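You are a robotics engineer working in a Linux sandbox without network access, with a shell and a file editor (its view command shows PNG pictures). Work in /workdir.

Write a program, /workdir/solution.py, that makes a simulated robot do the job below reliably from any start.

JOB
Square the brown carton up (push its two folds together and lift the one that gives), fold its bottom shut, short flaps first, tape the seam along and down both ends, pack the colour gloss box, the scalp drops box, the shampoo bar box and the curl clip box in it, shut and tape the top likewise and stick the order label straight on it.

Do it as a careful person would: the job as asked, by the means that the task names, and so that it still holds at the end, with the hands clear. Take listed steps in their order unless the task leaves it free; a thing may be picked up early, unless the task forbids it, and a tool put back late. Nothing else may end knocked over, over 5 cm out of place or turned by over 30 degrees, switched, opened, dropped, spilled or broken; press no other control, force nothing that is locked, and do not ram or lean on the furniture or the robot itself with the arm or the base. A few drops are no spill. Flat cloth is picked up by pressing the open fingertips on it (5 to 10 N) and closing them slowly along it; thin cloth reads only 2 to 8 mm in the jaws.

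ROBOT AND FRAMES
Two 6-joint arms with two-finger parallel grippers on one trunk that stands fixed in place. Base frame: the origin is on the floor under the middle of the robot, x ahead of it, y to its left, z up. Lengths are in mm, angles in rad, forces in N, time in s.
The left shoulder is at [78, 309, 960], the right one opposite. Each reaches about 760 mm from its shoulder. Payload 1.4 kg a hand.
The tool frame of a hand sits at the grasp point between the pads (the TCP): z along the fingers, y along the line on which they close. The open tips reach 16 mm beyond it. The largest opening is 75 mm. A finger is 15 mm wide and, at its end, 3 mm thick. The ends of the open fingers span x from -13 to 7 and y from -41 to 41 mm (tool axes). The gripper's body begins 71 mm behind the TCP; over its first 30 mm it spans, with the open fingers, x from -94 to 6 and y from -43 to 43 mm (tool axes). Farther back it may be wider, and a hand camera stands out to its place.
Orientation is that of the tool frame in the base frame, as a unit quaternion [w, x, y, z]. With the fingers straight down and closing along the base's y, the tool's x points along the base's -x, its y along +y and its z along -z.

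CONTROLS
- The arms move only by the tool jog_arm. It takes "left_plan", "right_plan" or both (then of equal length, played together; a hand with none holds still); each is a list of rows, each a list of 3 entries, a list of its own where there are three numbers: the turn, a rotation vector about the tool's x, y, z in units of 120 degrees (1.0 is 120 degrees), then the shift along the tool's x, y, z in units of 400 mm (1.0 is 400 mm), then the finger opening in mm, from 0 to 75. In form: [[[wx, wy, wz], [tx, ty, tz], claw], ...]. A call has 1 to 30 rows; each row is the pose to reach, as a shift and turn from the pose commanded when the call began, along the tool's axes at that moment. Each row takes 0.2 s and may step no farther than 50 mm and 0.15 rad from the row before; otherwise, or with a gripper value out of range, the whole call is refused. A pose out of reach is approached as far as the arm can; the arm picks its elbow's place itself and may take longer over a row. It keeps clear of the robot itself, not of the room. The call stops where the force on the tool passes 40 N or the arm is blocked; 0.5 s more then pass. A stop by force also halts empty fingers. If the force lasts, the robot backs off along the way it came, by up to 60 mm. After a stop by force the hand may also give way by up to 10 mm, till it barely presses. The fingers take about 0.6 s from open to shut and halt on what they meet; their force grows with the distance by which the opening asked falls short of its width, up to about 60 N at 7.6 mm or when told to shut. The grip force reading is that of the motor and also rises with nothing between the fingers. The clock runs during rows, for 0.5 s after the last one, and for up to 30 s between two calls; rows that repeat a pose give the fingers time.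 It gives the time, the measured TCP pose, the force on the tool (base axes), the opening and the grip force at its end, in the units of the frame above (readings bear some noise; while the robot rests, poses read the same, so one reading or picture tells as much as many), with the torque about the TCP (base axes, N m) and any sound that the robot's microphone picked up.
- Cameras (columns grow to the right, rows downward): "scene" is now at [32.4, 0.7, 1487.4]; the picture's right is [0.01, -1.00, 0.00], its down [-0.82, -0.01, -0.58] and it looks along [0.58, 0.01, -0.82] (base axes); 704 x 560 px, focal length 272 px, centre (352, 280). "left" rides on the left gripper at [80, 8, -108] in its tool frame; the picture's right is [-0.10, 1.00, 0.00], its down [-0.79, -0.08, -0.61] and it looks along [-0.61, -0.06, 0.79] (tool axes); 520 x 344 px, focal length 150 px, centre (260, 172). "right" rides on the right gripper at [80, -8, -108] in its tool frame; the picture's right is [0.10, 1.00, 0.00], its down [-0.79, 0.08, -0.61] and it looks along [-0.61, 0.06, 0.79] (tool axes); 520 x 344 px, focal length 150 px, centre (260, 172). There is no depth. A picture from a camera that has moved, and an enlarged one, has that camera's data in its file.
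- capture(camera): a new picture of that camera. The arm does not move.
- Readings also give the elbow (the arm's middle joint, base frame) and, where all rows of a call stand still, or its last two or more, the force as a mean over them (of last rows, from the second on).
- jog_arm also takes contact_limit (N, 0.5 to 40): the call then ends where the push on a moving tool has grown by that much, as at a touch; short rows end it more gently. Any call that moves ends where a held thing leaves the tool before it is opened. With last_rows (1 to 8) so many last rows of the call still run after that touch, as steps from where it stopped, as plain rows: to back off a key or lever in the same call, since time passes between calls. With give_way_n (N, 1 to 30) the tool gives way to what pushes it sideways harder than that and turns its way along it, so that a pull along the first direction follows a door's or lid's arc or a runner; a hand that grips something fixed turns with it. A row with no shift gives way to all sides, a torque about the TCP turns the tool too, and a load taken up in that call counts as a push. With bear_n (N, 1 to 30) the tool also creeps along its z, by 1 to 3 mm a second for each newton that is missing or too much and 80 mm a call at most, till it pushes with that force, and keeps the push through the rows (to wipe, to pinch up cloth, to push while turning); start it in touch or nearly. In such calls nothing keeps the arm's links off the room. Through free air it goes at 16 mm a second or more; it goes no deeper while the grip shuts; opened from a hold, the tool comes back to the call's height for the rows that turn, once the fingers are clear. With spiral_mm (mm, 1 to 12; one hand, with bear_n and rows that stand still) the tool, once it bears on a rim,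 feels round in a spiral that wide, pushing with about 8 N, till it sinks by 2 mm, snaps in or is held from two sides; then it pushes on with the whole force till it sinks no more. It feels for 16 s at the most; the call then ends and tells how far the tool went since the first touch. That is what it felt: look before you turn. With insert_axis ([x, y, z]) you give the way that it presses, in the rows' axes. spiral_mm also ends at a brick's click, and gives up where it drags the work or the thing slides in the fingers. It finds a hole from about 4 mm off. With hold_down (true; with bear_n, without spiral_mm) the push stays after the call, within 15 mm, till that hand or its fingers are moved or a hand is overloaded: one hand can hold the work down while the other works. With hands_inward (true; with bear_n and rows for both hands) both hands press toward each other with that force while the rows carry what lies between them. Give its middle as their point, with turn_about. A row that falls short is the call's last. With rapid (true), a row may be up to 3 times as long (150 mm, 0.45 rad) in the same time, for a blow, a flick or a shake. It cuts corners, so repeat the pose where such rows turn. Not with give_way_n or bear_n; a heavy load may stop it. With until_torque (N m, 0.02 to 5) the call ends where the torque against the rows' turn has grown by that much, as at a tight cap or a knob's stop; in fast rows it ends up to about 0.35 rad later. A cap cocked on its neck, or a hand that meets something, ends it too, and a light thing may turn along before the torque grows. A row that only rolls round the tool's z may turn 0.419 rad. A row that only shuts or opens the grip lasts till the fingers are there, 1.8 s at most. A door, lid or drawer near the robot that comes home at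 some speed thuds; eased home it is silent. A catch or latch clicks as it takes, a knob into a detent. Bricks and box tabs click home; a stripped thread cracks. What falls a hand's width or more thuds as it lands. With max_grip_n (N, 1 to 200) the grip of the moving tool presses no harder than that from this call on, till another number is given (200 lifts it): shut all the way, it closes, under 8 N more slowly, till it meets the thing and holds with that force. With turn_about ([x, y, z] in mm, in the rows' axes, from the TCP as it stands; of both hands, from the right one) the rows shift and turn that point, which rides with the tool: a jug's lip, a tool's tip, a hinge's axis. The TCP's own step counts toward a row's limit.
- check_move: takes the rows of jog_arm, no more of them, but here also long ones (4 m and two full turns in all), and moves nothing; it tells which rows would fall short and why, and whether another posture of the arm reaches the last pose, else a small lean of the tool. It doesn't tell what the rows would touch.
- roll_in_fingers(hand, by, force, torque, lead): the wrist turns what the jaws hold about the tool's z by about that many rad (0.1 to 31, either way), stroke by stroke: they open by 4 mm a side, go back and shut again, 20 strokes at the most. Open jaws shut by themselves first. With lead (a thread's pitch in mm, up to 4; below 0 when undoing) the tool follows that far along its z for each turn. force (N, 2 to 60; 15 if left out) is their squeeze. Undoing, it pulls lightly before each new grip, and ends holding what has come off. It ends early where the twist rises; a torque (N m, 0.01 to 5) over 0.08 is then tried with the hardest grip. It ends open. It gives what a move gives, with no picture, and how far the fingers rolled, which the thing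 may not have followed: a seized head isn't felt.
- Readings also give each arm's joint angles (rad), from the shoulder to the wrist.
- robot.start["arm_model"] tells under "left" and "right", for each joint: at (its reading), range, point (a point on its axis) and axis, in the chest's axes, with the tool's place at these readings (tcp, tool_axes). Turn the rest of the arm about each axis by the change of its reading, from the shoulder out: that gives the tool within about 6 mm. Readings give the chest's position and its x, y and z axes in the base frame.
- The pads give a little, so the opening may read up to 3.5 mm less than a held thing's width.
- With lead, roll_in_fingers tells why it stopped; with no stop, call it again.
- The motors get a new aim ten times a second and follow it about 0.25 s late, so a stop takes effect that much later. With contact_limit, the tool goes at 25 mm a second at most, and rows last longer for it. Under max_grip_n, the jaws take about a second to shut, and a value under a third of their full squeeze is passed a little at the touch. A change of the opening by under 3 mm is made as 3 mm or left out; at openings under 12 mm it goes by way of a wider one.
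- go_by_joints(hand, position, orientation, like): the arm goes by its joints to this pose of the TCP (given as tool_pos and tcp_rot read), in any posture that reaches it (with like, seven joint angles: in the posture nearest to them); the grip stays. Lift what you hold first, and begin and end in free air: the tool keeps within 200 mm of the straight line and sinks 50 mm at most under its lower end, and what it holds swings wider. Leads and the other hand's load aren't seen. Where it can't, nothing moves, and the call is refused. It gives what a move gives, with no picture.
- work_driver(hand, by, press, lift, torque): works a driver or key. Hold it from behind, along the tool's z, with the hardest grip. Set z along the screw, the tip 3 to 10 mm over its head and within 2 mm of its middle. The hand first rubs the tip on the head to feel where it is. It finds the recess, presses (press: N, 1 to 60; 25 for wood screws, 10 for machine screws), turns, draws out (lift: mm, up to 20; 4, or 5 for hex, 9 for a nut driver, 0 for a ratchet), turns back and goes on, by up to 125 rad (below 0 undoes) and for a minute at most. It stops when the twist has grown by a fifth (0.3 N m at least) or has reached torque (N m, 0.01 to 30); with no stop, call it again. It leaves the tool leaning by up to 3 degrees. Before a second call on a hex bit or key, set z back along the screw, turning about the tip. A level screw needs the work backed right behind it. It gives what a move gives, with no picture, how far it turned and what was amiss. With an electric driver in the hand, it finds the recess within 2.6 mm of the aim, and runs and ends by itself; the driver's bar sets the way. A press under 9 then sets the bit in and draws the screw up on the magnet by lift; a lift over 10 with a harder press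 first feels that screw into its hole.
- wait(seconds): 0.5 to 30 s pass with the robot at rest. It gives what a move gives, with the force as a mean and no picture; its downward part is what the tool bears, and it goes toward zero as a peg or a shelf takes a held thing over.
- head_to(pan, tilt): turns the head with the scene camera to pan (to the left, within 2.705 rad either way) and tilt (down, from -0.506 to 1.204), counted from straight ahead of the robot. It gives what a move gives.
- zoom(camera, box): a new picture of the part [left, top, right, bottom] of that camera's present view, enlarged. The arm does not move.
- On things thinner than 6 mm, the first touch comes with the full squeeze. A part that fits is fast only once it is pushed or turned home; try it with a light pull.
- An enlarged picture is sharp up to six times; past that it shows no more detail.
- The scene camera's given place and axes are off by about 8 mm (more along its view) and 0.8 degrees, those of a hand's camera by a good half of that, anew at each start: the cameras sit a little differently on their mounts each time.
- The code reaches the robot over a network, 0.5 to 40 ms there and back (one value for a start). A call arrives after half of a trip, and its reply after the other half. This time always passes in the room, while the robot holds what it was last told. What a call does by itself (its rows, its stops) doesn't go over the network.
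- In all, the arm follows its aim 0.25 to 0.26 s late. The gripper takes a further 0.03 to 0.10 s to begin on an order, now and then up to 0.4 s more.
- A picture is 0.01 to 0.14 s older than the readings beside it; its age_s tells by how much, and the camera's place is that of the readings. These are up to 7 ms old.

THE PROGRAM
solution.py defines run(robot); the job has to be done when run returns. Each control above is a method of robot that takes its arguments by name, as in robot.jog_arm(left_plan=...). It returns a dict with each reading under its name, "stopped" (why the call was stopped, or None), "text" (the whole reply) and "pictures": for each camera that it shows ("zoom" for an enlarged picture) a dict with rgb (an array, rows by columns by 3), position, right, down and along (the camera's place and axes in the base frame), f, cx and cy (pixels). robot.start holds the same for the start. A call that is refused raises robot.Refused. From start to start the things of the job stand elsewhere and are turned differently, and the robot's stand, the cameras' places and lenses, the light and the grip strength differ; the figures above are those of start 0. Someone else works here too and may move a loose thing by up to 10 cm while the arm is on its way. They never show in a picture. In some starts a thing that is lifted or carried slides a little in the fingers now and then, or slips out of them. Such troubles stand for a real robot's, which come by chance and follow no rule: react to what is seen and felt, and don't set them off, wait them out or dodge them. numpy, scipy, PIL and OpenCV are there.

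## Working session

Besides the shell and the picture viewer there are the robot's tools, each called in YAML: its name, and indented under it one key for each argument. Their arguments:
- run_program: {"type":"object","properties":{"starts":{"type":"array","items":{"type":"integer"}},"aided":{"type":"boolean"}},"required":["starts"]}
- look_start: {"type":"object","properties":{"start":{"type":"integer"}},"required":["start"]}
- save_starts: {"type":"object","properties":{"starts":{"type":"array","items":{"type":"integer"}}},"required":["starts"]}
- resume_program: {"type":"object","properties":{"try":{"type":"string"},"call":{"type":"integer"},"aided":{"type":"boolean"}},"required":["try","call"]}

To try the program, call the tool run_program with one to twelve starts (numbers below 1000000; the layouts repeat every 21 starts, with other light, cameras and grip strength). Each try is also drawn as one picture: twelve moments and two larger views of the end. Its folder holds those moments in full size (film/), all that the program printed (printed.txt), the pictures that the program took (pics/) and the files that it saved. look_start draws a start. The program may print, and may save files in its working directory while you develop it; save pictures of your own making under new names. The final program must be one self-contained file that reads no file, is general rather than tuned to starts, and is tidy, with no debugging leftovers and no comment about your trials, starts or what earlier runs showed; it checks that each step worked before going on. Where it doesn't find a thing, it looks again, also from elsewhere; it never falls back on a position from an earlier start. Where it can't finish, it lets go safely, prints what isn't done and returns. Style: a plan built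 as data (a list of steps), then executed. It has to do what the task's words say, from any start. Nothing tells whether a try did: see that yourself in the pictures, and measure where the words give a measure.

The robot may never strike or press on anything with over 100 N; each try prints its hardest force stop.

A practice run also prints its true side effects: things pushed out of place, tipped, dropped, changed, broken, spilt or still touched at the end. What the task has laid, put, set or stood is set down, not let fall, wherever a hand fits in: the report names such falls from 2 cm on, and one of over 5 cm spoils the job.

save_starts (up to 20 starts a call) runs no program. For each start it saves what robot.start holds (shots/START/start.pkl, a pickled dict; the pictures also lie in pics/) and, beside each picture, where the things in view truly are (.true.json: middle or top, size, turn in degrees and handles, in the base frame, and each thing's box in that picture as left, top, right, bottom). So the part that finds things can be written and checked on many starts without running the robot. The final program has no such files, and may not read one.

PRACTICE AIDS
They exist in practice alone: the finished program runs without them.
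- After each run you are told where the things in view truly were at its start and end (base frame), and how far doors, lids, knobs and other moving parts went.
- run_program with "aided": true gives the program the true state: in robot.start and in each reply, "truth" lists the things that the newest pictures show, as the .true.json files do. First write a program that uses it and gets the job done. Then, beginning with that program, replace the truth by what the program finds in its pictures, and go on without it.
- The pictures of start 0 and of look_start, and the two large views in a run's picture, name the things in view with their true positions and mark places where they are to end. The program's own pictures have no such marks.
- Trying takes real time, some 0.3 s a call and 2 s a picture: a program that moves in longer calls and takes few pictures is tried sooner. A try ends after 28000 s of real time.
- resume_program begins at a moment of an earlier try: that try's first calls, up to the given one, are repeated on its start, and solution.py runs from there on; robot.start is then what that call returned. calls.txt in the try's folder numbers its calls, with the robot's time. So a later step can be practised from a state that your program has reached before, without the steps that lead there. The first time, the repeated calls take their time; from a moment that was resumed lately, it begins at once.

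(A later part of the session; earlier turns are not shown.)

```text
truly, at the end (base frame, mm): brown carton middle [521.0, -107.0, 790.0], turned -63.0 degrees; scalp drops box middle [451.0, -93.0, 765.0], turned 26.0 degrees; shampoo bar box middle [388.0, -111.0, 798.0], turned 29.0 degrees; curl clip box middle [447.0, -78.0, 796.0], turned 25.0 degrees; order label middle [488.0, -136.0, 840.0], turned -154.0 degrees; red tape gun middle [554.0, -534.0, 769.0], turned 9.0 degrees; brown carton right wall middle [503.0, -244.0, 790.0], turned to 87.9 degrees (shut 90.0, open 0.0); brown carton right top flap middle [485.0, -210.0, 832.0], turned to 93.1 degrees (shut 90.0, open 0.0); brown carton back wall middle [386.0, -180.0, 790.0], turned to 92.1 degrees (shut 90.0, open 0.0); brown carton back top flap middle [420.0, -163.0, 838.0], turned to 90.2 degrees (shut 90.0, open 0.0); brown carton back bottom flap middle [420.0, -163.0, 742.0], turned to 90.0 degrees (shut 90.0, open 0.0); brown carton front top flap middle [486.0, -124.0, 838.0], turned to 90.2 degrees (shut 90.0, open 0.0); brown carton front bottom flap middle [486.0, -124.0, 742.0], turned to 90.0 degrees (shut 90.0, open 0.0)
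truly, parts that move: brown carton left bottom flap turns from 90 (shut) to 0 (open) degrees: 0 at the start, -0.2 to 157.6 on the way, 89.7 at the end; brown carton front bottom flap turns from 90 (shut) to 0 (open) degrees: 0 at the start, -0.6 to 90.5 on the way, 90 at the end; brown carton back bottom flap turns from 90 (shut) to 0 (open) degrees: 0 at the start, -8.9 to 90 on the way, 90 at the end; brown carton left wall turns from 90 (shut) to 0 (open) degrees: 2 at the start, 2 to 135 on the way, 87.9 at the end; brown carton back wall turns from 90 (shut) to 0 (open) degrees: 178 at the start, 45 to 178 on the way, 92.1 at the end; brown carton left top flap turns from 90 (shut) to 0 (open) degrees: 0 at the start, 0 to 105.3 on the way, 89.9 at the end; brown carton back top flap turns from 90 (shut) to 0 (open) degrees: 0 at the start, -1.8 to 90.3 on the way, 90.2 at the end; brown carton front top flap turns from 90 (shut) to 0 (open) degrees: 0 at the start, -1 to 90.6 on the way, 90.2 at the end
tlong: the carton does not get to its place
tlong: the carton does not get to its place

start 73: the program ran to its end; ended at 2925 s after 1588 calls; force stops 1, the hardest at 40 N; side effects: none; picture: runs/103_start73/film.png
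truly, at the start (base frame, mm): brown carton middle [463.0, -290.0, 742.0], turned -99.0 degrees; colour gloss box middle [404.0, 154.0, 758.0], turned 67.0 degrees; brown carton inside top [421.0, -283.0, 818.0], turned -99.0 degrees; scalp drops box middle [380.0, 30.0, 758.0], turned -87.0 degrees; shampoo bar box middle [424.0, -55.0, 755.0], turned -167.0 degrees; curl clip box middle [517.0, 58.0, 752.0], turned -87.0 degrees; order label middle [606.0, -13.0, 815.0], turned -84.0 degrees; brown carton left bottom flap middle [387.0, -242.0, 748.0], turned to 0.0 degrees (shut 90.0, open 0.0); brown carton front bottom flap middle [378.0, -276.0, 742.0], turned to 0.0 degrees (shut 90.0, open 0.0); brown carton left wall middle [469.0, -255.0, 748.0], turned to 2.0 degrees (shut 90.0, open 0.0); brown carton back bottom flap middle [354.0, -424.0, 751.0], turned to 0.0 degrees (shut 90.0, open 0.0); brown carton back wall middle [439.0, -438.0, 751.0], turned to 178.0 degrees (shut 90.0, open 0.0); brown carton left top flap middle [550.0, -268.0, 748.0], turned to 0.0 degrees (shut 90.0, open 0.0); brown carton front top flap middle [548.0, -304.0, 742.0], turned to 0.0 degrees (shut 90.0, open 0.0); brown carton back top flap middle [524.0, -452.0, 751.0], turned to 0.0 degrees (shut 90.0, open 0.0)
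truly, at the end (base frame, mm): brown carton middle [473.0, -103.0, 790.0], turned -56.0 degrees; scalp drops box middle [404.0, -96.0, 765.0], turned 34.0 degrees; shampoo bar box middle [344.0, -120.0, 798.0], turned 31.0 degrees; curl clip box middle [401.0, -79.0, 796.0], turned 33.0 degrees; order label middle [440.0, -133.0, 840.0], turned -146.0 degrees; red tape gun middle [577.0, -614.0, 769.0], turned 7.0 degrees; brown carton right wall middle [473.0, -241.0, 790.0], turned to 87.4 degrees (shut 90.0, open 0.0); brown carton right top flap middle [450.0, -210.0, 834.0], turned to 90.9 degrees (shut 90.0, open 0.0)
truly, parts that move: brown carton left bottom flap turns from 90 (shut) to 0 (open) degrees: 0 at the start, 0 to 156.7 on the way, 89.7 at the end; brown carton front bottom flap turns from 90 (shut) to 0 (open) degrees: 0 at the start, -1.6 to 90.4 on the way, 90 at the end; brown carton left wall turns from 90 (shut) to 0 (open) degrees: 2 at the start, 2 to 135 on the way, 87.4 at the end; brown carton back bottom flap turns from 90 (shut) to 0 (open) degrees: 0 at the start, -9.3 to 90.3 on the way, 90 at the end; brown carton back wall turns from 90 (shut) to 0 (open) degrees: 178 at the start, 45 to 178 on the way, 92.6 at the end; brown carton left top flap turns from 90 (shut) to 0 (open) degrees: 0 at the start, 0 to 101.7 on the way, 89.9 at the end; brown carton front top flap turns from 90 (shut) to 0 (open) degrees: 0 at the start, -0.4 to 90.4 on the way, 90.2 at the end; brown carton back top flap turns from 90 (shut) to 0 (open) degrees: 0 at the start, -1.4 to 90.3 on the way, 90.2 at the end
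room: the curl clip box is no longer where it was
tlong: the carton does not get to its place
tlong: the carton does not get to its place
gunback: a hand has run into something or lost its hold

start 74: the program ran to its end; ended at 603 s after 305 calls; force stops 1, the hardest at 42 N; side effects: none; picture: runs/103_start74/film.png
truly, at the start (base frame, mm): colour gloss box middle [488.0, 174.0, 758.0], turned -136.0 degrees; brown carton inside top [398.0, -195.0, 818.0], turned -90.0 degrees; scalp drops box middle [355.0, 45.0, 758.0], turned -90.0 degrees; shampoo bar box middle [340.0, -27.0, 755.0], turned -90.0 degrees; curl clip box middle [450.0, -51.0, 752.0], turned 83.0 degrees; order label middle [590.0, 30.0, 815.0], turned -90.0 degrees; brown carton back bottom flap middle [354.0, -345.0, 751.0], turned to 0.0 degrees (shut 90.0, open 0.0); brown carton front bottom flap middle [354.0, -195.0, 742.0], turned to 0.0 degrees (shut 90.0, open 0.0); brown carton back wall middle [440.0, -345.0, 751.0], turned to 178.0 degrees (shut 90.0, open 0.0); brown carton left bottom flap middle [358.0, -160.0, 748.0], turned to 0.0 degrees (shut 90.0, open 0.0); brown carton left wall middle [440.0, -160.0, 748.0], turned to 2.0 degrees (shut 90.0, open 0.0); brown carton back top flap middle [526.0, -345.0, 751.0], turned to 0.0 degrees (shut 90.0, open 0.0); brown carton front top flap middle [526.0, -195.0, 742.0], turned to 0.0 degrees (shut 90.0, open 0.0); brown carton left top flap middle [522.0, -160.0, 748.0], turned to 0.0 degrees (shut 90.0, open 0.0); label feeder middle [616.0, 30.0, 777.0], turned -90.0 degrees; red tape gun middle [464.0, -586.0, 769.0], turned 10.0 degrees
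truly, at the end (base frame, mm): brown carton middle [384.0, -74.0, 742.0], turned -68.0 degrees; colour gloss box middle [488.0, 176.0, 758.0], turned -135.0 degrees; brown carton inside top [345.0, -89.0, 818.0], turned -68.0 degrees; scalp drops box middle [348.0, 169.0, 758.0], turned -115.0 degrees; shampoo bar box middle [462.0, 284.0, 755.0], turned -93.0 degrees; curl clip box middle [326.0, 103.0, 752.0], turned -127.0 degrees; order label middle [590.0, 30.0, 815.0], turned -90.0 degrees; red tape gun middle [464.0, -586.0, 769.0], turned 10.0 degrees; brown carton right bottom flap middle [351.0, -213.0, 818.0], turned to 0.2 degrees (shut 90.0, open 0.0)
truly, parts that move: brown carton back bottom flap turns from 90 (shut) to 0 (open) degrees: 0 at the start, -9.2 to 0 on the way, -1.6 at the end; brown carton front bottom flap turns from 90 (shut) to 0 (open) degrees: 0 at the start, 0 to 0.6 on the way, -0 at the end; brown carton back wall turns from 90 (shut) to 0 (open) degrees: 178 at the start, 45 to 178 on the way, 91.9 at the end; brown carton left bottom flap turns from 90 (shut) to 0 (open) degrees: 0 at the start, -0.2 to 0.4 on the way, 0.4 at the end; brown carton left wall turns from 90 (shut) to 0 (open) degrees: 2 at the start, 2 to 135 on the way, 88.1 at the end; brown carton back top flap turns from 90 (shut) to 0 (open) degrees: 0 at the start, -2.3 to 1.1 on the way, 1.1 at the end; brown carton front top flap turns from 90 (shut) to 0 (open) degrees: 0 at the start, 0 to 0 on the way, 0 at the end; brown carton left top flap turns from 90 (shut) to 0 (open) degrees: 0 at the start, -1.1 to 0 on the way, -1.1 at the end
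stand: a hand has run into something or lost its hold
stand: no way to stand the carton up
stand: no way to stand the carton up
stand: no way to stand the carton up
failed in stand

start 75: the program ran to its end; ended at 2719 s after 1411 calls; force stops 0; side effects: none; picture: runs/103_start75/film.png
truly, at the start (base frame, mm): brown carton middle [440.0, -145.0, 742.0], turned -90.0 degrees; colour gloss box middle [359.0, 245.0, 758.0], turned 14.0 degrees; brown carton inside top [398.0, -145.0, 818.0], turned -90.0 degrees; scalp drops box middle [491.0, 96.0, 758.0], turned 84.0 degrees; shampoo bar box middle [310.0, 81.0, 755.0], turned -53.0 degrees; curl clip box middle [533.0, 201.0, 752.0], turned -28.0 degrees; order label middle [590.0, 80.0, 815.0], turned -90.0 degrees; brown carton left bottom flap middle [358.0, -110.0, 748.0], turned to 0.0 degrees (shut 90.0, open 0.0); brown carton front bottom flap middle [354.0, -145.0, 742.0], turned to 0.0 degrees (shut 90.0, open 0.0); brown carton left wall middle [440.0, -110.0, 748.0], turned to 2.0 degrees (shut 90.0, open 0.0); brown carton back bottom flap middle [354.0, -295.0, 751.0], turned to 0.0 degrees (shut 90.0, open 0.0); brown carton back wall middle [440.0, -295.0, 751.0], turned to 178.0 degrees (shut 90.0, open 0.0); brown carton left top flap middle [522.0, -110.0, 748.0], turned to 0.0 degrees (shut 90.0, open 0.0); brown carton front top flap middle [526.0, -145.0, 742.0], turned to 0.0 degrees (shut 90.0, open 0.0); brown carton back top flap middle [526.0, -295.0, 751.0], turned to 0.0 degrees (shut 90.0, open 0.0); label feeder middle [616.0, 80.0, 777.0], turned -90.0 degrees
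truly, at the end (base frame, mm): brown carton middle [502.0, -113.0, 790.0], turned -74.0 degrees; scalp drops box middle [443.0, -88.0, 765.0], turned -165.0 degrees; shampoo bar box middle [377.0, -94.0, 798.0], turned 17.0 degrees; curl clip box middle [444.0, -73.0, 796.0], turned 14.0 degrees; order label middle [460.0, -131.0, 840.0], turned -165.0 degrees; red tape gun middle [458.0, -534.0, 769.0], turned 7.0 degrees; brown carton right wall middle [459.0, -244.0, 790.0], turned to 87.4 degrees (shut 90.0, open 0.0); brown carton right top flap middle [448.0, -208.0, 834.0], turned to 89.9 degrees (shut 90.0, open 0.0); brown carton back wall middle [356.0, -160.0, 790.0], turned to 92.6 degrees (shut 90.0, open 0.0); brown carton back top flap middle [393.0, -150.0, 838.0], turned to 90.2 degrees (shut 90.0, open 0.0); brown carton back bottom flap middle [393.0, -150.0, 742.0], turned to 90.0 degrees (shut 90.0, open 0.0); brown carton front top flap middle [466.0, -123.0, 838.0], turned to 90.2 degrees (shut 90.0, open 0.0); brown carton front bottom flap middle [466.0, -123.0, 742.0], turned to 90.0 degrees (shut 90.0, open 0.0)
truly, parts that move: brown carton left bottom flap turns from 90 (shut) to 0 (open) degrees: 0 at the start, 0 to 152.3 on the way, 89.7 at the end; brown carton front bottom flap turns from 90 (shut) to 0 (open) degrees: 0 at the start, -0.1 to 90.4 on the way, 90 at the end; brown carton left wall turns from 90 (shut) to 0 (open) degrees: 2 at the start, 2 to 135 on the way, 87.4 at the end; brown carton back bottom flap turns from 90 (shut) to 0 (open) degrees: 0 at the start, -6.9 to 90.4 on the way, 90 at the end; brown carton back wall turns from 90 (shut) to 0 (open) degrees: 178 at the start, 45 to 178 on the way, 92.6 at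 the end; brown carton left top flap turns from 90 (shut) to 0 (open) degrees: 0 at the start, 0 to 105.4 on the way, 89.9 at the end; brown carton front top flap turns from 90 (shut) to 0 (open) degrees: 0 at the start, -1 to 90.3 on the way, 90.2 at the end; brown carton back top flap turns from 90 (shut) to 0 (open) degrees: 0 at the start, -1.7 to 90.3 on the way, 90.2 at the end
room: the shampoo bar box is no longer where it was
tape2: a hand has run into something or lost its hold

start 76: the program ran to its end; ended at 2495 s after 1336 calls; force stops 1, the hardest at 40 N; side effects: none; picture: runs/103_start76/film.png
truly, at the start (base frame, mm): brown carton middle [407.0, -234.0, 742.0], turned -82.0 degrees; colour gloss box middle [367.0, 145.0, 758.0], turned -4.0 degrees; brown carton inside top [366.0, -239.0, 818.0], turned -82.0 degrees; scalp drops box middle [380.0, -33.0, 758.0], turned -180.0 degrees; shampoo bar box middle [517.0, -25.0, 755.0], turned -154.0 degrees; curl clip box middle [515.0, 82.0, 752.0], turned -145.0 degrees; order label middle [606.0, 40.0, 815.0], turned -92.0 degrees; brown carton left bottom flap middle [321.0, -210.0, 748.0], turned to 0.0 degrees (shut 90.0, open 0.0); brown carton front bottom flap middle [322.0, -245.0, 742.0], turned to 0.0 degrees (shut 90.0, open 0.0); brown carton left wall middle [403.0, -199.0, 748.0], turned to 2.0 degrees (shut 90.0, open 0.0); brown carton left top flap middle [485.0, -188.0, 748.0], turned to 0.0 degrees (shut 90.0, open 0.0); brown carton front top flap middle [493.0, -222.0, 742.0], turned to 0.0 degrees (shut 90.0, open 0.0); brown carton back bottom flap middle [342.0, -394.0, 751.0], turned to 0.0 degrees (shut 90.0, open 0.0); brown carton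 back wall middle [427.0, -382.0, 751.0], turned to 178.0 degrees (shut 90.0, open 0.0); brown carton back top flap middle [513.0, -371.0, 751.0], turned to 0.0 degrees (shut 90.0, open 0.0); label feeder middle [632.0, 39.0, 777.0], turned -92.0 degrees
truly, at the end (base frame, mm): brown carton middle [504.0, -124.0, 790.0], turned -75.0 degrees; colour gloss box middle [394.0, -118.0, 765.0], turned -164.0 degrees; brown carton inside top [430.0, -145.0, 748.0], turned -75.0 degrees; scalp drops box middle [443.0, -100.0, 765.0], turned 16.0 degrees; shampoo bar box middle [382.0, -100.0, 798.0], turned -168.0 degrees; curl clip box middle [445.0, -88.0, 796.0], turned 16.0 degrees; order label middle [606.0, 40.0, 815.0], turned -92.0 degrees
truly, parts that move: brown carton left bottom flap turns from 90 (shut) to 0 (open) degrees: 0 at the start, 0 to 154.8 on the way, 89.7 at the end; brown carton front bottom flap turns from 90 (shut) to 0 (open) degrees: 0 at the start, -1.1 to 90.4 on the way, 90 at the end; brown carton left wall turns from 90 (shut) to 0 (open) degrees: 2 at the start, 2 to 135 on the way, 87.4 at the end; brown carton left top flap turns from 90 (shut) to 0 (open) degrees: 0 at the start, -2.5 to 105.4 on the way, 90 at the end; brown carton front top flap turns from 90 (shut) to 0 (open) degrees: 0 at the start, -1.5 to 90.4 on the way, 90.3 at the end; brown carton back bottom flap turns from 90 (shut) to 0 (open) degrees: 0 at the start, -9.3 to 90.3 on the way, 90 at the end; brown carton back wall turns from 90 (shut) to 0 (open) degrees: 178 at the start, 45 to 178 on the way, 92.6 at the end; brown carton back top flap turns from 90 (shut) to 0 (open) degrees: 0 at the start, -1.1 to 90.3 on the way, 90.2 at the end
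shampoo: a hand has run into something or lost its hold
tape4: a hand has run into something or lost its hold
tape4: no way to turn the tape gun
tape4: no way to turn the tape gun
tape4: no way to turn the tape gun
failed in tape4

start 77: the program ran to its end; ended at 3327 s after 1709 calls; force stops 0; side effects: none; picture: runs/103_start77/film.png
truly, at the start (base frame, mm): brown carton middle [527.0, -153.0, 742.0], turned -84.0 degrees; colour gloss box middle [578.0, 162.0, 758.0], turned -60.0 degrees; brown carton inside top [485.0, -158.0, 818.0], turned -84.0 degrees; scalp drops box middle [428.0, 216.0, 758.0], turned -29.0 degrees; shampoo bar box middle [444.0, 47.0, 755.0], turned -62.0 degrees; curl clip box middle [621.0, 45.0, 752.0], turned -40.0 degrees; order label middle [718.0, 123.0, 815.0], turned -94.0 degrees; brown carton left bottom flap middle [441.0, -127.0, 748.0], turned to 0.0 degrees (shut 90.0, open 0.0); brown carton front bottom flap middle [441.0, -162.0, 742.0], turned to 0.0 degrees (shut 90.0, open 0.0); brown carton left wall middle [523.0, -118.0, 748.0], turned to 2.0 degrees (shut 90.0, open 0.0); brown carton back bottom flap middle [457.0, -311.0, 751.0], turned to 0.0 degrees (shut 90.0, open 0.0); brown carton back wall middle [542.0, -302.0, 751.0], turned to 178.0 degrees (shut 90.0, open 0.0); brown carton left top flap middle [605.0, -110.0, 748.0], turned to 0.0 degrees (shut 90.0, open 0.0); brown carton back top flap middle [628.0, -293.0, 751.0], turned to 0.0 degrees (shut 90.0, open 0.0)
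truly, at the end (base frame, mm): brown carton middle [519.0, -103.0, 790.0], turned -74.0 degrees; scalp drops box middle [451.0, -77.0, 765.0], turned 16.0 degrees; shampoo bar box middle [389.0, -87.0, 798.0], turned 20.0 degrees; curl clip box middle [454.0, -61.0, 796.0], turned 16.0 degrees; order label middle [479.0, -127.0, 840.0], turned -165.0 degrees; red tape gun middle [574.0, -558.0, 769.0], turned -7.0 degrees; brown carton right wall middle [477.0, -235.0, 790.0], turned to 87.5 degrees (shut 90.0, open 0.0); brown carton right top flap middle [465.0, -199.0, 832.0], turned to 93.2 degrees (shut 90.0, open 0.0); brown carton back top flap middle [410.0, -141.0, 838.0], turned to 90.2 degrees (shut 90.0, open 0.0); brown carton back wall middle [373.0, -151.0, 790.0], turned to 92.5 degrees (shut 90.0, open 0.0)
truly, parts that move: brown carton left bottom flap turns from 90 (shut) to 0 (open) degrees: 0 at the start, -0.1 to 154.7 on the way, 89.7 at the end; brown carton front bottom flap turns from 90 (shut) to 0 (open) degrees: 0 at the start, -1.7 to 90.3 on the way, 90 at the end; brown carton left wall turns from 90 (shut) to 0 (open) degrees: 2 at the start, 2 to 135 on the way, 87.5 at the end; brown carton back bottom flap turns from 90 (shut) to 0 (open) degrees: 0 at the start, -8.9 to 90.4 on the way, 90 at the end; brown carton back wall turns from 90 (shut) to 0 (open) degrees: 178 at the start, 45 to 178 on the way, 92.5 at the end; brown carton left top flap turns from 90 (shut) to 0 (open) degrees: 0 at the start, 0 to 105.3 on the way, 90 at the end; brown carton back top flap turns from 90 (shut) to 0 (open) degrees: 0 at the start, -4.2 to 90.3 on the way, 90.2 at the end; brown carton front top flap turns from 90 (shut) to 0 (open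) degrees: 0 at the start, -1.1 to 90.5 on the way, 90.3 at the end
square: no way to square the carton
square: no way to square the carton
square: no way to square the carton

start 78: the program ran to its end; ended at 2766 s after 1452 calls; force stops 0; side effects: none; picture: runs/103_start78/film.png
truly, at the start (base frame, mm): colour gloss box middle [411.0, 255.0, 758.0], turned 97.0 degrees; brown carton inside top [458.0, -169.0, 818.0], turned -114.0 degrees; scalp drops box middle [482.0, 127.0, 758.0], turned 47.0 degrees; shampoo bar box middle [388.0, 4.0, 755.0], turned -159.0 degrees; curl clip box middle [517.0, 7.0, 752.0], turned -109.0 degrees; order label middle [659.0, 53.0, 815.0], turned -68.0 degrees; brown carton back bottom flap middle [356.0, -287.0, 751.0], turned to 0.0 degrees (shut 90.0, open 0.0); brown carton back wall middle [434.0, -323.0, 751.0], turned to 178.0 degrees (shut 90.0, open 0.0); brown carton front bottom flap middle [418.0, -151.0, 742.0], turned to 0.0 degrees (shut 90.0, open 0.0); brown carton left bottom flap middle [436.0, -120.0, 748.0], turned to 0.0 degrees (shut 90.0, open 0.0); brown carton left wall middle [511.0, -154.0, 748.0], turned to 2.0 degrees (shut 90.0, open 0.0); brown carton back top flap middle [513.0, -359.0, 751.0], turned to 0.0 degrees (shut 90.0, open 0.0); brown carton front top flap middle [575.0, -222.0, 742.0], turned to 0.0 degrees (shut 90.0, open 0.0); brown carton left top flap middle [586.0, -189.0, 748.0], turned to 0.0 degrees (shut 90.0, open 0.0); red tape gun middle [539.0, -563.0, 769.0], turned 2.0 degrees
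truly, at the end (base frame, mm): brown carton middle [440.0, -75.0, 790.0], turned -28.0 degrees; colour gloss box middle [362.0, -152.0, 765.0], turned -118.0 degrees; brown carton inside top [404.0, -142.0, 748.0], turned -28.0 degrees; scalp drops box middle [380.0, -103.0, 765.0], turned -118.0 degrees; shampoo bar box middle [341.0, -150.0, 798.0], turned 61.0 degrees; curl clip box middle [371.0, -92.0, 796.0], turned 61.0 degrees; order label middle [431.0, -111.0, 840.0], turned -118.0 degrees; red tape gun middle [532.0, -558.0, 769.0], turned 0.0 degrees; brown carton right wall middle [505.0, -197.0, 790.0], turned to 87.5 degrees (shut 90.0, open 0.0); brown carton back wall middle [373.0, -213.0, 790.0], turned to 92.5 degrees (shut 90.0, open 0.0); brown carton right top flap middle [471.0, -180.0, 832.0], turned to 93.6 degrees (shut 90.0, open 0.0); brown carton back top flap middle [391.0, -179.0, 838.0], turned to 90.1 degrees (shut 90.0, open 0.0); brown carton back bottom flap middle [391.0, -179.0, 742.0], turned to 90.0 degrees (shut 90.0, open 0.0); carton leaflet middle [837.0, -295.0, 873.0], turned -90.0 degrees
truly, parts that move: brown carton back bottom flap turns from 90 (shut) to 0 (open) degrees: 0 at the start, -8.8 to 90.4 on the way, 90 at the end; brown carton back wall turns from 90 (shut) to 0 (open) degrees: 178 at the start, 45 to 178 on the way, 92.5 at the end; brown carton front bottom flap turns from 90 (shut) to 0 (open) degrees: 0 at the start, -2.3 to 90.4 on the way, 90 at the end; brown carton left bottom flap turns from 90 (shut) to 0 (open) degrees: 0 at the start, 0 to 156.7 on the way, 89.7 at the end; brown carton left wall turns from 90 (shut) to 0 (open) degrees: 2 at the start, 2 to 135 on the way, 87.5 at the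 end; brown carton back top flap turns from 90 (shut) to 0 (open) degrees: 0 at the start, -1.4 to 90.3 on the way, 90.1 at the end; brown carton front top flap turns from 90 (shut) to 0 (open) degrees: 0 at the start, -1.5 to 90.5 on the way, 90.3 at the end; brown carton left top flap turns from 90 (shut) to 0 (open) degrees: 0 at the start, -3.5 to 105.4 on the way, 90 at the end
scalp: a hand has run into something or lost its hold
scalp: the scalp drops box is no longer where it was
tape4: the tape gun is caught

start 79: the program ran to its end; ended at 2750 s after 1439 calls; force stops 0; side effects: none; picture: runs/103_start79/film.png
truly, at the start (base frame, mm): brown carton middle [429.0, -200.0, 742.0], turned -63.0 degrees; colour gloss box middle [436.0, 150.0, 758.0], turned -101.0 degrees; brown carton inside top [391.0, -219.0, 818.0], turned -63.0 degrees; scalp drops box middle [397.0, 64.0, 758.0], turned -117.0 degrees; shampoo bar box middle [360.0, -27.0, 755.0], turned -98.0 degrees; curl clip box middle [498.0, 15.0, 752.0], turned 91.0 degrees; order label middle [678.0, 37.0, 815.0], turned -95.0 degrees; brown carton left bottom flap middle [339.0, -206.0, 748.0], turned to 0.0 degrees (shut 90.0, open 0.0); brown carton front bottom flap middle [352.0, -239.0, 742.0], turned to 0.0 degrees (shut 90.0, open 0.0); brown carton left wall middle [413.0, -168.0, 748.0], turned to 2.0 degrees (shut 90.0, open 0.0); brown carton left top flap middle [486.0, -130.0, 748.0], turned to 0.0 degrees (shut 90.0, open 0.0); brown carton front top flap middle [505.0, -160.0, 742.0], turned to 0.0 degrees (shut 90.0, open 0.0); brown carton back bottom flap middle [421.0, -372.0, 751.0], turned to 0.0 degrees (shut 90.0, open 0.0); brown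 carton back wall middle [498.0, -333.0, 751.0], turned to 178.0 degrees (shut 90.0, open 0.0); brown carton back top flap middle [574.0, -293.0, 751.0], turned to 0.0 degrees (shut 90.0, open 0.0)
truly, at the end (base frame, mm): brown carton middle [515.0, -108.0, 790.0], turned -71.0 degrees; colour gloss box middle [404.0, -108.0, 765.0], turned 18.0 degrees; brown carton inside top [442.0, -132.0, 748.0], turned -71.0 degrees; scalp drops box middle [452.0, -84.0, 765.0], turned 19.0 degrees; shampoo bar box middle [390.0, -90.0, 798.0], turned 16.0 degrees; curl clip box middle [452.0, -71.0, 796.0], turned -164.0 degrees; order label middle [472.0, -134.0, 840.0], turned -162.0 degrees; red tape gun middle [528.0, -582.0, 769.0], turned 10.0 degrees; brown carton right wall middle [478.0, -241.0, 790.0], turned to 87.4 degrees (shut 90.0, open 0.0); brown carton right top flap middle [465.0, -206.0, 832.0], turned to 93.0 degrees (shut 90.0, open 0.0); carton leaflet middle [824.0, -326.0, 873.0], turned -90.0 degrees
truly, parts that move: brown carton left bottom flap turns from 90 (shut) to 0 (open) degrees: 0 at the start, 0 to 151.9 on the way, 89.7 at the end; brown carton front bottom flap turns from 90 (shut) to 0 (open) degrees: 0 at the start, 0 to 90.3 on the way, 90 at the end; brown carton left wall turns from 90 (shut) to 0 (open) degrees: 2 at the start, 2 to 135 on the way, 87.4 at the end; brown carton left top flap turns from 90 (shut) to 0 (open) degrees: 0 at the start, -1.7 to 105.3 on the way, 89.9 at the end; brown carton front top flap turns from 90 (shut) to 0 (open) degrees: 0 at the start, -1.1 to 90.4 on the way, 90.2 at the end; brown carton back bottom flap turns from 90 (shut) to 0 (open) degrees: 0 at the start, -9 to 90.3 on the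 way, 90 at the end; brown carton back wall turns from 90 (shut) to 0 (open) degrees: 178 at the start, 45 to 178 on the way, 92.6 at the end; brown carton back top flap turns from 90 (shut) to 0 (open) degrees: 0 at the start, -3.9 to 90 on the way, 89.9 at the end

start 84: the program ran to its end; ended at 2932 s after 1523 calls; force stops 1, the hardest at 40 N; side effects: none; picture: runs/103_start84/film.png
truly, at the start (base frame, mm): brown carton middle [491.0, -202.0, 742.0], turned -85.0 degrees; colour gloss box middle [469.0, 212.0, 758.0], turned -174.0 degrees; brown carton inside top [450.0, -205.0, 818.0], turned -85.0 degrees; scalp drops box middle [612.0, 56.0, 758.0], turned 120.0 degrees; shampoo bar box middle [480.0, 15.0, 755.0], turned 3.0 degrees; curl clip box middle [655.0, -87.0, 752.0], turned 7.0 degrees; order label middle [744.0, 87.0, 815.0], turned -78.0 degrees; brown carton left bottom flap middle [406.0, -174.0, 748.0], turned to 0.0 degrees (shut 90.0, open 0.0); brown carton front bottom flap middle [405.0, -209.0, 742.0], turned to 0.0 degrees (shut 90.0, open 0.0); brown carton back bottom flap middle [418.0, -359.0, 751.0], turned to 0.0 degrees (shut 90.0, open 0.0); brown carton left wall middle [488.0, -167.0, 748.0], turned to 2.0 degrees (shut 90.0, open 0.0); brown carton back wall middle [504.0, -351.0, 751.0], turned to 178.0 degrees (shut 90.0, open 0.0); brown carton left top flap middle [571.0, -160.0, 748.0], turned to 0.0 degrees (shut 90.0, open 0.0); brown carton front top flap middle [577.0, -195.0, 742.0], turned to 0.0 degrees (shut 90.0, open 0.0); brown carton back top flap middle [590.0, -344.0, 751.0], turned to 0.0 degrees (shut 90.0, open 0.0)
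truly, at the end (base frame, mm): brown carton middle [524.0, -60.0, 790.0], turned -45.0 degrees; colour gloss box middle [426.0, -112.0, 765.0], turned 43.0 degrees; brown carton inside top [470.0, -114.0, 748.0], turned -45.0 degrees; scalp drops box middle [460.0, -69.0, 765.0], turned -137.0 degrees; shampoo bar box middle [403.0, -102.0, 798.0], turned -142.0 degrees; curl clip box middle [452.0, -57.0, 796.0], turned -136.0 degrees; order label middle [500.0, -96.0, 840.0], turned -136.0 degrees; red tape gun middle [579.0, -530.0, 769.0], turned 3.0 degrees; brown carton right wall middle [551.0, -196.0, 790.0], turned to 87.4 degrees (shut 90.0, open 0.0); brown carton right top flap middle [523.0, -170.0, 831.0], turned to 95.0 degrees (shut 90.0, open 0.0); carton leaflet middle [892.0, -369.0, 873.0], turned -83.0 degrees; brown carton back wall middle [420.0, -173.0, 790.0], turned to 92.6 degrees (shut 90.0, open 0.0); brown carton back top flap middle [447.0, -146.0, 838.0], turned to 90.1 degrees (shut 90.0, open 0.0); brown carton back bottom flap middle [447.0, -146.0, 742.0], turned to 90.0 degrees (shut 90.0, open 0.0)
truly, parts that move: brown carton left bottom flap turns from 90 (shut) to 0 (open) degrees: 0 at the start, 0 to 156.4 on the way, 89.7 at the end; brown carton front bottom flap turns from 90 (shut) to 0 (open) degrees: 0 at the start, -0.4 to 90.4 on the way, 90 at the end; brown carton back bottom flap turns from 90 (shut) to 0 (open) degrees: 0 at the start, -8.5 to 90.4 on the way, 90 at the end; brown carton left wall turns from 90 (shut) to 0 (open) degrees: 2 at the start, 2 to 135 on the way, 87.4 at the end; brown carton back wall turns from 90 (shut) to 0 (open) degrees: 178 at the start, 45 to 178 on the way, 92.6 at the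 end; brown carton left top flap turns from 90 (shut) to 0 (open) degrees: 0 at the start, -0.4 to 105.3 on the way, 89.9 at the end; brown carton front top flap turns from 90 (shut) to 0 (open) degrees: 0 at the start, -1 to 90.5 on the way, 90.2 at the end; brown carton back top flap turns from 90 (shut) to 0 (open) degrees: 0 at the start, -3.5 to 90.2 on the way, 90.1 at the end
shampoo: the shampoo bar box does not get down to its place
```

```bash
cd /workdir; python3 dev/tr.py 103 curl tlong | cut -c1-250 | grep -v "^     seen" | head -150
```

```text
-- 103_start69
   fold {'left': (('right', 1), 0.0), 'right': (('left', 1), 0.0)}
     L 9:3 18:3 27:2 36:2 45:2 54:2 63:2 72:3 72:2
     R 9:4 18:5 27:5 36:7 45:8 54:8 63:6 72:8 72:8 fmax 1.3
      seen #918 [ 435.5 -135.2 789.8] psi=-70.2 ang=87.4 fb=90 rb=90 rt=43 bb=90 lb=90 lt=45 moved=[-1.3 1.7] 0.3
   fold {'left': (('right', 1), 0.0), 'right': (('left', 1), 0.0)}
     L 52:7 61:12 70:14 79:14 88:11 97:9 106:5 115:5 124:3 133:4 142:2 148:4 148:3
     R 52:4 61:5 70:4 79:4 88:4 97:3 104:4 104:4 104:4 104:4 104:4 104:4 104:4 fmax 1.0
      seen #951 [ 436.2 -135.3 789.8] psi=-70.4 ang=87.2 fb=90 rb=90 rt=94 bb=90 lb=90 lt=64 moved=[ 0.9 -0.1] -0.1
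   fold {'left': (('front', 1), (35.0)), 'right': (('left', 1), (48.0))}
     L 1:5 1:3 1:2 1:1 1:3 1:2 10:4 19:7 28:8 37:8 46:8 55:9 64:10 73:12 82:9 87:9 87:10
     R 66:1 77:2 88:1 99:1 110:10 110:9 110:10 110:9 110:8 110:8 110:7 110:8 110:8 110:7 110:8 110:8 110:8 fmax 1.9
      seen #1029 [ 451.8 -136.2 789.8] psi=-95.7 ang=87.6 fb=90 ft=54 rb=90 rt=94 bb=90 lb=90 lt=86 moved=[1. 0.] -0.1
   fold {'left': (('front', 1), 0.0), 'right': (('back', 1), 0.0)}
     L 0:5 0:3 0:4 0:3 0:3 0:3 0:2 0:1 0:2 0:2 0:3
     R 8:4 17:2 26:4 35:4 44:9 53:3 62:3 71:1 80:3 87:3 87:4 fmax 2.1
      seen #1077 [ 434.5 -138.7 789.8] psi=-86.3 ang=87.4 fb=90 ft=54 rb=90 rt=94 bb=90 bt=53 lb=90 lt=86 moved=[-1.7 -0.2] 0.9
-- 103_start70
   fold {'left': (('right', 1), 0.0), 'right': (('left', 1), 0.0)}
     L 9:5 18:5 27:5 36:6 45:5 54:5 63:3 72:5 72:6
     R 9:1 18:1 27:2 36:1 45:2 54:3 63:2 72:4 72:2 fmax 1.2
      seen #953 [ 419.5 -146.4 789.8] psi=-73.7 ang=87.6 fb=90 ft=-2 rb=90 rt=44 bb=90 lb=90 lt=42 moved=[-0.1 0.3] -0.0
   fold {'left': (('right', 1), 0.0), 'right': (('left', 1), 0.0)}
     L 51:5 60:10 69:11 78:11 87:11 96:0 105:4 114:1 123:1 132:1 141:7 148:7 148:5
     R 51:2 60:6 69:7 78:7 87:6 96:6 102:6 102:6 102:5 102:6 102:5 102:6 102:6 fmax 1.0
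      seen #986 [ 419.1 -146.2 789.8] psi=-73.7 ang=87.5 fb=90 ft=-2 rb=90 rt=93 bb=90 lb=90 lt=64 moved=[-0.3 0.1] -0.1
   fold {'left': (('front', 1), (35.0)), 'right': (('left', 1), (47.30504679835126))}
     L -2:1 -2:1 -2:1 -2:1 -2:1 -2:2 7:2 16:5 25:10 34:6 43:6 52:6 61:6 70:9 79:10 87:11 87:11
     R 64:1 75:2 86:5 97:3 108:4 108:4 108:6 108:5 108:4 108:5 108:4 108:4 108:5 108:5 108:3 108:3 108:3 fmax 2.1
      seen #1074 [ 438.7 -142.8 789.8] psi=-95.9 ang=87.9 fb=90 ft=50 rb=90 rt=93 bb=90 lb=90 lt=86 moved=[0.1 0.7] -0.0
   fold {'left': (('front', 1), 0.0), 'right': (('back', 1), 0.0)}
     L 0:1 0:1 0:1 0:0 0:0 0:0 0:1 0:0 0:1 0:2 0:1
     R 10:3 19:1 28:4 37:2 46:4 55:1 64:1 73:1 82:5 87:1 87:1 fmax 1.7
      seen #1124 [ 418.3 -146.9 789.8] psi=-85.1 ang=87.6 fb=90 ft=53 rb=90 rt=93 bb=90 bt=50 lb=90 lt=86 moved=[-2.5 0.2] 0.9
-- 103_start71
   fold {'left': (('right', 1), 0.0), 'right': (('left', 1), 0.0)}
     L 9:4 18:4 27:4 36:3 45:4 54:5 63:6 72:5 72:5
     R 9:2 18:3 27:3 36:5 45:6 54:6 63:7 72:7 72:6 fmax 1.4
      seen #902 [ 438.4 -135.3 789.8] psi=-74.2 ang=87.6 fb=90 rb=90 rt=41 bb=90 lb=90 lt=41 moved=[-1.2 0.4] 0.2
   fold {'left': (('right', 1), 0.0), 'right': (('left', 1), 0.0)}
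     L 50:3 59:8 68:12 77:9 86:11 95:1 104:1 113:3 122:0 131:1 140:5 148:6 148:5
     R 50:2 59:4 68:7 77:8 86:6 95:7 104:7 104:7 104:7 104:7 104:7 104:7 104:7 fmax 1.0
      seen #934 [ 438.8 -135.2 789.8] psi=-74.3 ang=87.4 fb=90 rb=90 rt=94 bb=90 lb=90 lt=63 moved=[ 0.6 -0. ] 0.0
   fold {'left': (('front', 1), (35.0)), 'right': (('left', 1), (48.0))}
     L -2:2 -2:2 -2:2 -2:1 -2:1 -2:2 7:2 16:5 25:8 34:5 43:5 52:5 61:7 70:7 79:9 87:10 87:9
     R 66:3 77:4 88:5 99:2 110:7 110:7 110:6 110:6 110:6 110:6 110:6 110:6 110:6 110:5 110:5 110:5 110:5 fmax 2.3
      seen #1001 [ 452. -136.7 789.8] psi=-95.4 ang=87.3 fb=90 ft=54 rb=90 rt=94 bb=90 lb=90 lt=86 moved=[ 0.4 -0.6] -0.7
   fold {'left': (('front', 1), 0.0), 'right': (('back', 1), 0.0)}
     L 0:3 0:4 0:3 0:4 0:4 0:3 0:4 0:2 0:3 0:3 0:3
     R 8:1 17:2 26:3 35:9 44:8 53:4 62:5 71:5 80:10 87:6 87:6 fmax 1.9
      seen #1046 [ 431.5 -138.9 789.8] psi=-85.7 ang=87.3 fb=90 ft=54 rb=90 rt=94 bb=90 bt=51 lb=90 lt=86 moved=[-5.3 -1.4] 1.8
-- 103_start72
   fold {'left': (('right', 1), 0.0), 'right': (('left', 1), 0.0)}
     L 9:4 18:4 27:5 36:5 45:6 54:7 63:8 72:9 72:8
     R 9:2 18:2 27:2 36:3 45:4 54:4 63:5 72:5 72:4 fmax 1.3
      seen #935 [ 427.6 -145.4 789.8] psi=-70.3 ang=88.2 fb=90 rb=90 rt=46 bb=90 lb=90 lt=42 moved=[ 0.4 -0.7] -0.3
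   fold {'left': (('right', 1), 0.0), 'right': (('left', 1), 0.0)}
     L 51:3 60:9 69:9 78:9 87:9 96:2 105:5 114:1 123:2 132:2 141:8 148:5 148:4
     R 51:2 60:4 69:7 78:7 87:8 96:7 102:7 102:7 102:7 102:6 102:7 102:6 102:7 fmax 1.0
      seen #966 [ 426.4 -145.3 789.8] psi=-70.4 ang=88.0 fb=90 rb=90 rt=93 bb=90 lb=90 lt=63 moved=[-1.3 -0.1] -0.0
   MISHAP tlong the carton does not get to its place # 1058
   MISHAP tlong the carton does not get to its place # 1159
   fold {'left': (('front', 1), (35.0)), 'right': (('left', 1), (48.0))}
     L 1:1 1:1 1:4 1:2 1:6 1:2 10:4 19:8 28:9 37:8 46:7 55:10 64:9 73:11 82:13 87:13 87:13
     R 64:2 75:3 86:5 97:5 108:4 108:4 108:2 108:2 108:3 108:2 108:3 108:3 108:2 108:2 108:2 108:2 108:3 fmax 2.2
      seen #1290 [ 443.6 -147.4 789.8] psi=-95.2 ang=88.1 fb=90 ft=54 rb=90 rt=93 bb=90 lb=90 lt=86 moved=[ 1.8 -0.2] -0.0
   fold {'left': (('front', 1), 0.0), 'right': (('back', 1), 0.0)}
     L 0:4 0:5 0:5 0:5 0:19 0:12 0:10 0:7 0:6 0:6 0:6
     R 8:7 17:6 26:6 35:25 44:30 53:20 62:18 71:14 80:9 87:9 87:9 fmax 2.3
      seen #1339 [ 456.8 -152.8 789.8] psi=-101.5 ang=87.6 fb=90 ft=56 rb=90 rt=93 bb=90 bt=21 lb=90 lt=86 moved=[30.6 -5. ] -15.5
   fold {'left': (('front', 1), 0.0), 'right': (('back', 1), 0.0)}
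     L 0:3 0:2 0:2 0:3 0:2 0:2 0:1 0:1 0:1
     R 30:4 39:5 48:5 57:3 66:7 75:5 84:4 87:5 87:4 fmax 1.4
      seen #1383 [ 425. -149.3 789.8] psi=-84.1 ang=87.7 fb=90 ft=56 rb=90 rt=93 bb=90 bt=53 lb=90 lt=86 moved=[-0.1 -0.1] -0.1
-- 103_start73
   fold {'left': (('right', 1), 0.0), 'right': (('left', 1), 0.0)}
     L 9:3 18:2 27:3 36:3 45:4 54:4 63:4 72:5 72:5
     R 9:2 18:2 27:3 36:4 45:5 54:4 63:5 72:5 72:5 fmax 1.3
      seen #920 [ 402.7 -158.7 789.8] psi=-74.6 ang=87.3 fb=90 rb=90 rt=43 bb=90 lb=90 lt=39 moved=[-0.2 0.2] 0.0
   fold {'left': (('right', 1), 0.0), 'right': (('left', 1), 0.0)}
     L 48:3 57:7 66:9 75:11 84:13 93:10 102:2 111:5 120:2 129:1 138:2 147:10 148:5 148:5
     R 48:3 57:5 66:6 75:7 84:6 93:6 102:6 102:6 102:5 102:6 102:5 102:6 102:6 102:6 fmax 1.0
      seen #954 [ 402.6 -158.5 789.8] psi=-74.6 ang=87.2 fb=90 rb=90 rt=92 bb=90 lb=90 lt=61 moved=[0. 0.] 0.0
   MISHAP tlong the carton does not get to its place # 1045
   MISHAP tlong the carton does not get to its place # 1146
   fold {'left': (('front', 1), (35.0)), 'right': (('left', 1), (48.0))}
     L 0:4 0:1 0:2 0:3 0:1 0:2 9:4 18:8 27:7 36:8 45:8 54:9 63:8 72:8 81:9 87:9 87:10
     R 64:2 75:2 86:3 97:7 108:6 108:4 108:3 108:3 108:3 108:3 108:2 108:2 108:3 108:2 108:3 108:2 108:4 fmax 1.9
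      seen #1222 [ 424. -155.5 789.8] psi=-95.6 ang=87.1 fb=90 ft=52 rb=90 rt=92 bb=90 lb=90 lt=86 moved=[1. 0.3] -0.1
   fold {'left': (('front', 1), 0.0), 'right': (('back', 1), 0.0)}
     L 0:2 0:2 0:2 0:3 0:3 0:3 0:3 0:3 0:2 0:3 0:1
     R 9:2 18:2 27:5 36:4 45:21 54:14 63:10 72:12 81:11 87:12 87:9 fmax 2.4
      seen #1271 [ 399.1 -163.2 789.8] psi=-82.2 ang=87.3 fb=90 ft=52 rb=90 rt=92 bb=90 bt=45 lb=90 lt=86 moved=[-4. -2.1] 1.2
-- 103_start74
-- 103_start75
   fold {'left': (('right', 1), 0.0), 'right': (('left', 1), 0.0)}
     L 9:4 18:4 27:5 36:6 45:6 54:7 63:4 72:5 72:2
     R 9:1 18:1 27:1 36:2 45:3 54:4 63:4 72:5 72:2 fmax 1.2
      seen #924 [ 415.6 -146.3 789.8] psi=-74.3 ang=87.6 fb=90 rb=90 rt=41 bb=90 lb=90 lt=41 moved=[-0. -0.2] -0.1
   fold {'left': (('right', 1), 0.0), 'right': (('left', 1), 0.0)}
     L 50:8 59:11 68:15 77:15 86:16 95:15 104:7 113:3 122:0 131:2 140:3 148:9 148:1
     R 50:2 59:6 68:7 77:6 86:5 95:4 104:5 106:3 106:5 106:2 106:3 106:4 106:2 fmax 1.0
      seen #956 [ 415.7 -146.2 789.8] psi=-74.2 ang=87.8 fb=90 rb=90 rt=88 bb=90 lb=90 lt=63 moved=[0.1 0.1] 0.1
   fold {'left': (('front', 1), (35.0)), 'right': (('left', 1), (48.0))}
     L 1:4 1:3 1:4 1:4 1:5 1:1 10:2 19:6 28:7 37:8 46:5 55:5 64:4 73:5 82:6 87:7 87:6
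     R 67:4 78:3 89:2 101:3 112:6 112:6 112:5 112:4 112:5 112:5 112:6 112:4 112:4 112:6 112:5 112:5 112:5 fmax 1.9
      seen #1029 [ 435.9 -147.2 789.8] psi=-96.7 ang=87.4 fb=90 ft=54 rb=90 rt=88 bb=90 lb=90 lt=86 moved=[-1.6 0. ] 1.2
   fold {'left': (('front', 1), 0.0), 'right': (('back', 1), 0.0)}
     L 0:4 0:3 0:5 0:14 0:16 0:9 0:6 0:5 0:3 0:1 0:0
     R 8:4 17:4 26:2 35:30 44:29 53:14 62:15 71:11 80:8 87:8 87:7 fmax 2.4
      seen #1075 [ 448.3 -154.5 789.8] psi=-104.1 ang=87.2 fb=90 ft=56 rb=90 rt=88 bb=90 bt=20 lb=90 lt=86 moved=[32.6 -8.3] -18.3
   fold {'left': (('front', 1), 0.0), 'right': (('back', 1), 0.0)}
     L 0:4 0:5 0:4 0:4 0:4 0:4 0:3 0:3 0:3
     R 29:3 38:2 47:4 56:9 65:5 74:2 83:2 87:2 87:2 fmax 1.3
      seen #1121 [ 415. -148.9 789.8] psi=-85.5 ang=87.5 fb=90 ft=54 rb=90 rt=88 bb=90 bt=51 lb=90 lt=86 moved=[-0.1 -0.2] -0.0
-- 103_start76
   fold {'left': (('right', 1), 0.0), 'right': (('left', 1), 0.0)}
     L 9:2 18:3 27:4 36:3 45:4 54:5 63:6 72:2 72:2
     R 9:2 18:3 27:2 36:2 45:4 54:3 63:3 72:4 72:4 fmax 1.4
      seen #977 [ 419.2 -143.9 789.8] psi=-74.5 ang=87.9 fb=90 rb=90 rt=42 bb=90 lb=90 lt=42 moved=[0.8 0.1] 0.2
   fold {'left': (('right', 1), 0.0), 'right': (('left', 1), 0.0)}
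     L 51:7 60:13 69:12 78:12 87:11 96:3 105:6 114:1 123:1 132:1 141:4 148:3 148:3
     R 51:2 60:4 69:5 78:6 87:5 96:4 105:5 106:5 106:5 106:5 106:4 106:4 106:4 fmax 1.0
      seen #1010 [ 418.8 -143.4 789.8] psi=-74.6 ang=87.9 fb=90 rb=90 rt=94 bb=90 lb=90 lt=63 moved=[-0.4 0.3] 0.0
   fold {'left': (('front', 1), (35.0)), 'right': (('left', 1), (47.225588002527516))}
     L -1:1 -1:1 -1:4 -1:1 -1:2 -1:2 8:3 17:5 26:7 35:6 44:7 53:7 62:6 71:7 80:9 87:6 87:7
     R 67:2 78:2 89:6 101:5 112:4 112:4 112:4 112:3 112:4 112:3 112:3 112:2 112:3 112:3 112:4 112:4 112:4 fmax 1.7
      seen #1099 [ 431.9 -142.4 789.8] psi=-96.5 ang=87.0 fb=90 ft=62 rb=90 rt=94 bb=90 lb=90 lt=86 moved=[-2.4 0.2] -0.5
   fold {'left': (('front', 1), 0.0), 'right': (('back', 1), 0.0)}
     L 0:1 0:1 0:1 0:0 0:0 0:1 0:1 0:2 0:2 0:2 0:1
     R 9:6 18:1 27:6 36:4 45:4 54:10 63:5 72:6 81:7 87:6 87:6 fmax 1.8
      seen #1145 [ 408.6 -145.9 789.8] psi=-84.7 ang=88.1 fb=90 ft=54 rb=90 rt=94 bb=90 bt=51 lb=90 lt=86 moved=[-3.7 -0.6] 1.3
-- 103_start77
   fold {'left': (('right', 1), 0.0), 'right': (('left', 1), 0.0)}
     L 9:2 18:4 27:4 36:4 45:5 54:6 63:8 72:10 72:10
     R 9:2 18:2 27:2 36:2 45:2 54:4 63:5 72:3 72:3 fmax 1.4
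      seen #1232 [ 431.3 -135.1 789.8] psi=-70.9 ang=87.8 fb=90 rb=90 rt=44 bb=90 lb=90 lt=41 moved=[ 0.4 -0.8] -0.0
   fold {'left': (('right', 1), 0.0), 'right': (('left', 1), 0.0)}
     L 50:5 59:10 68:13 77:13 86:13 95:3 104:1 113:1 122:0 131:1 140:1 148:5 148:5
     R 50:3 59:6 68:7 77:6 86:6 95:6 104:4 104:4 104:4 104:5 104:5 104:5 104:5 fmax 1.0
      seen #1264 [ 432.1 -134.9 789.8] psi=-71.1 ang=87.4 fb=90 rb=90 rt=95 bb=90 lb=90 lt=64 moved=[ 0.8 -0.3] -0.0
   fold {'left': (('front', 1), (35.0)), 'right': (('left', 1), (47.48809179196571))}
     L -1:2 -1:2 -1:2 -1:6 -1:2 -1:5 8:10 17:14 26:13 35:24 44:18 53:16 62:13 71:14 80:13 87:11 87:12
     R 66:3 77:4 88:6 99:5 110:5 110:9 110:3 110:5 110:2 110:1 110:3 110:3 110:2 110:3 110:3 110:2 110:3 fmax 3.4
      seen #1369 [ 445.1 -135.6 789.8] psi=-95.5 ang=87.4 fb=90 ft=60 rb=90 rt=95 bb=90 lb=90 lt=86 moved=[1.1 0.8] -0.3
   fold {'left': (('front', 1), 0.0), 'right': (('back', 1), 0.0)}
     L 0:5 0:4 0:3 0:4 0:4 0:3 0:4 0:2 0:2 0:1 0:1
     R 9:4 18:1 27:4 36:3 45:4 54:5 63:5 72:5 81:11 87:3 87:4 fmax 2.0
      seen #1416 [ 423.2 -141.6 789.8] psi=-85.3 ang=87.5 fb=90 ft=56 rb=90 rt=95 bb=90 bt=50 lb=90 lt=86 moved=[-2.6 -3.9] 0.2
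-- 103_start78
```

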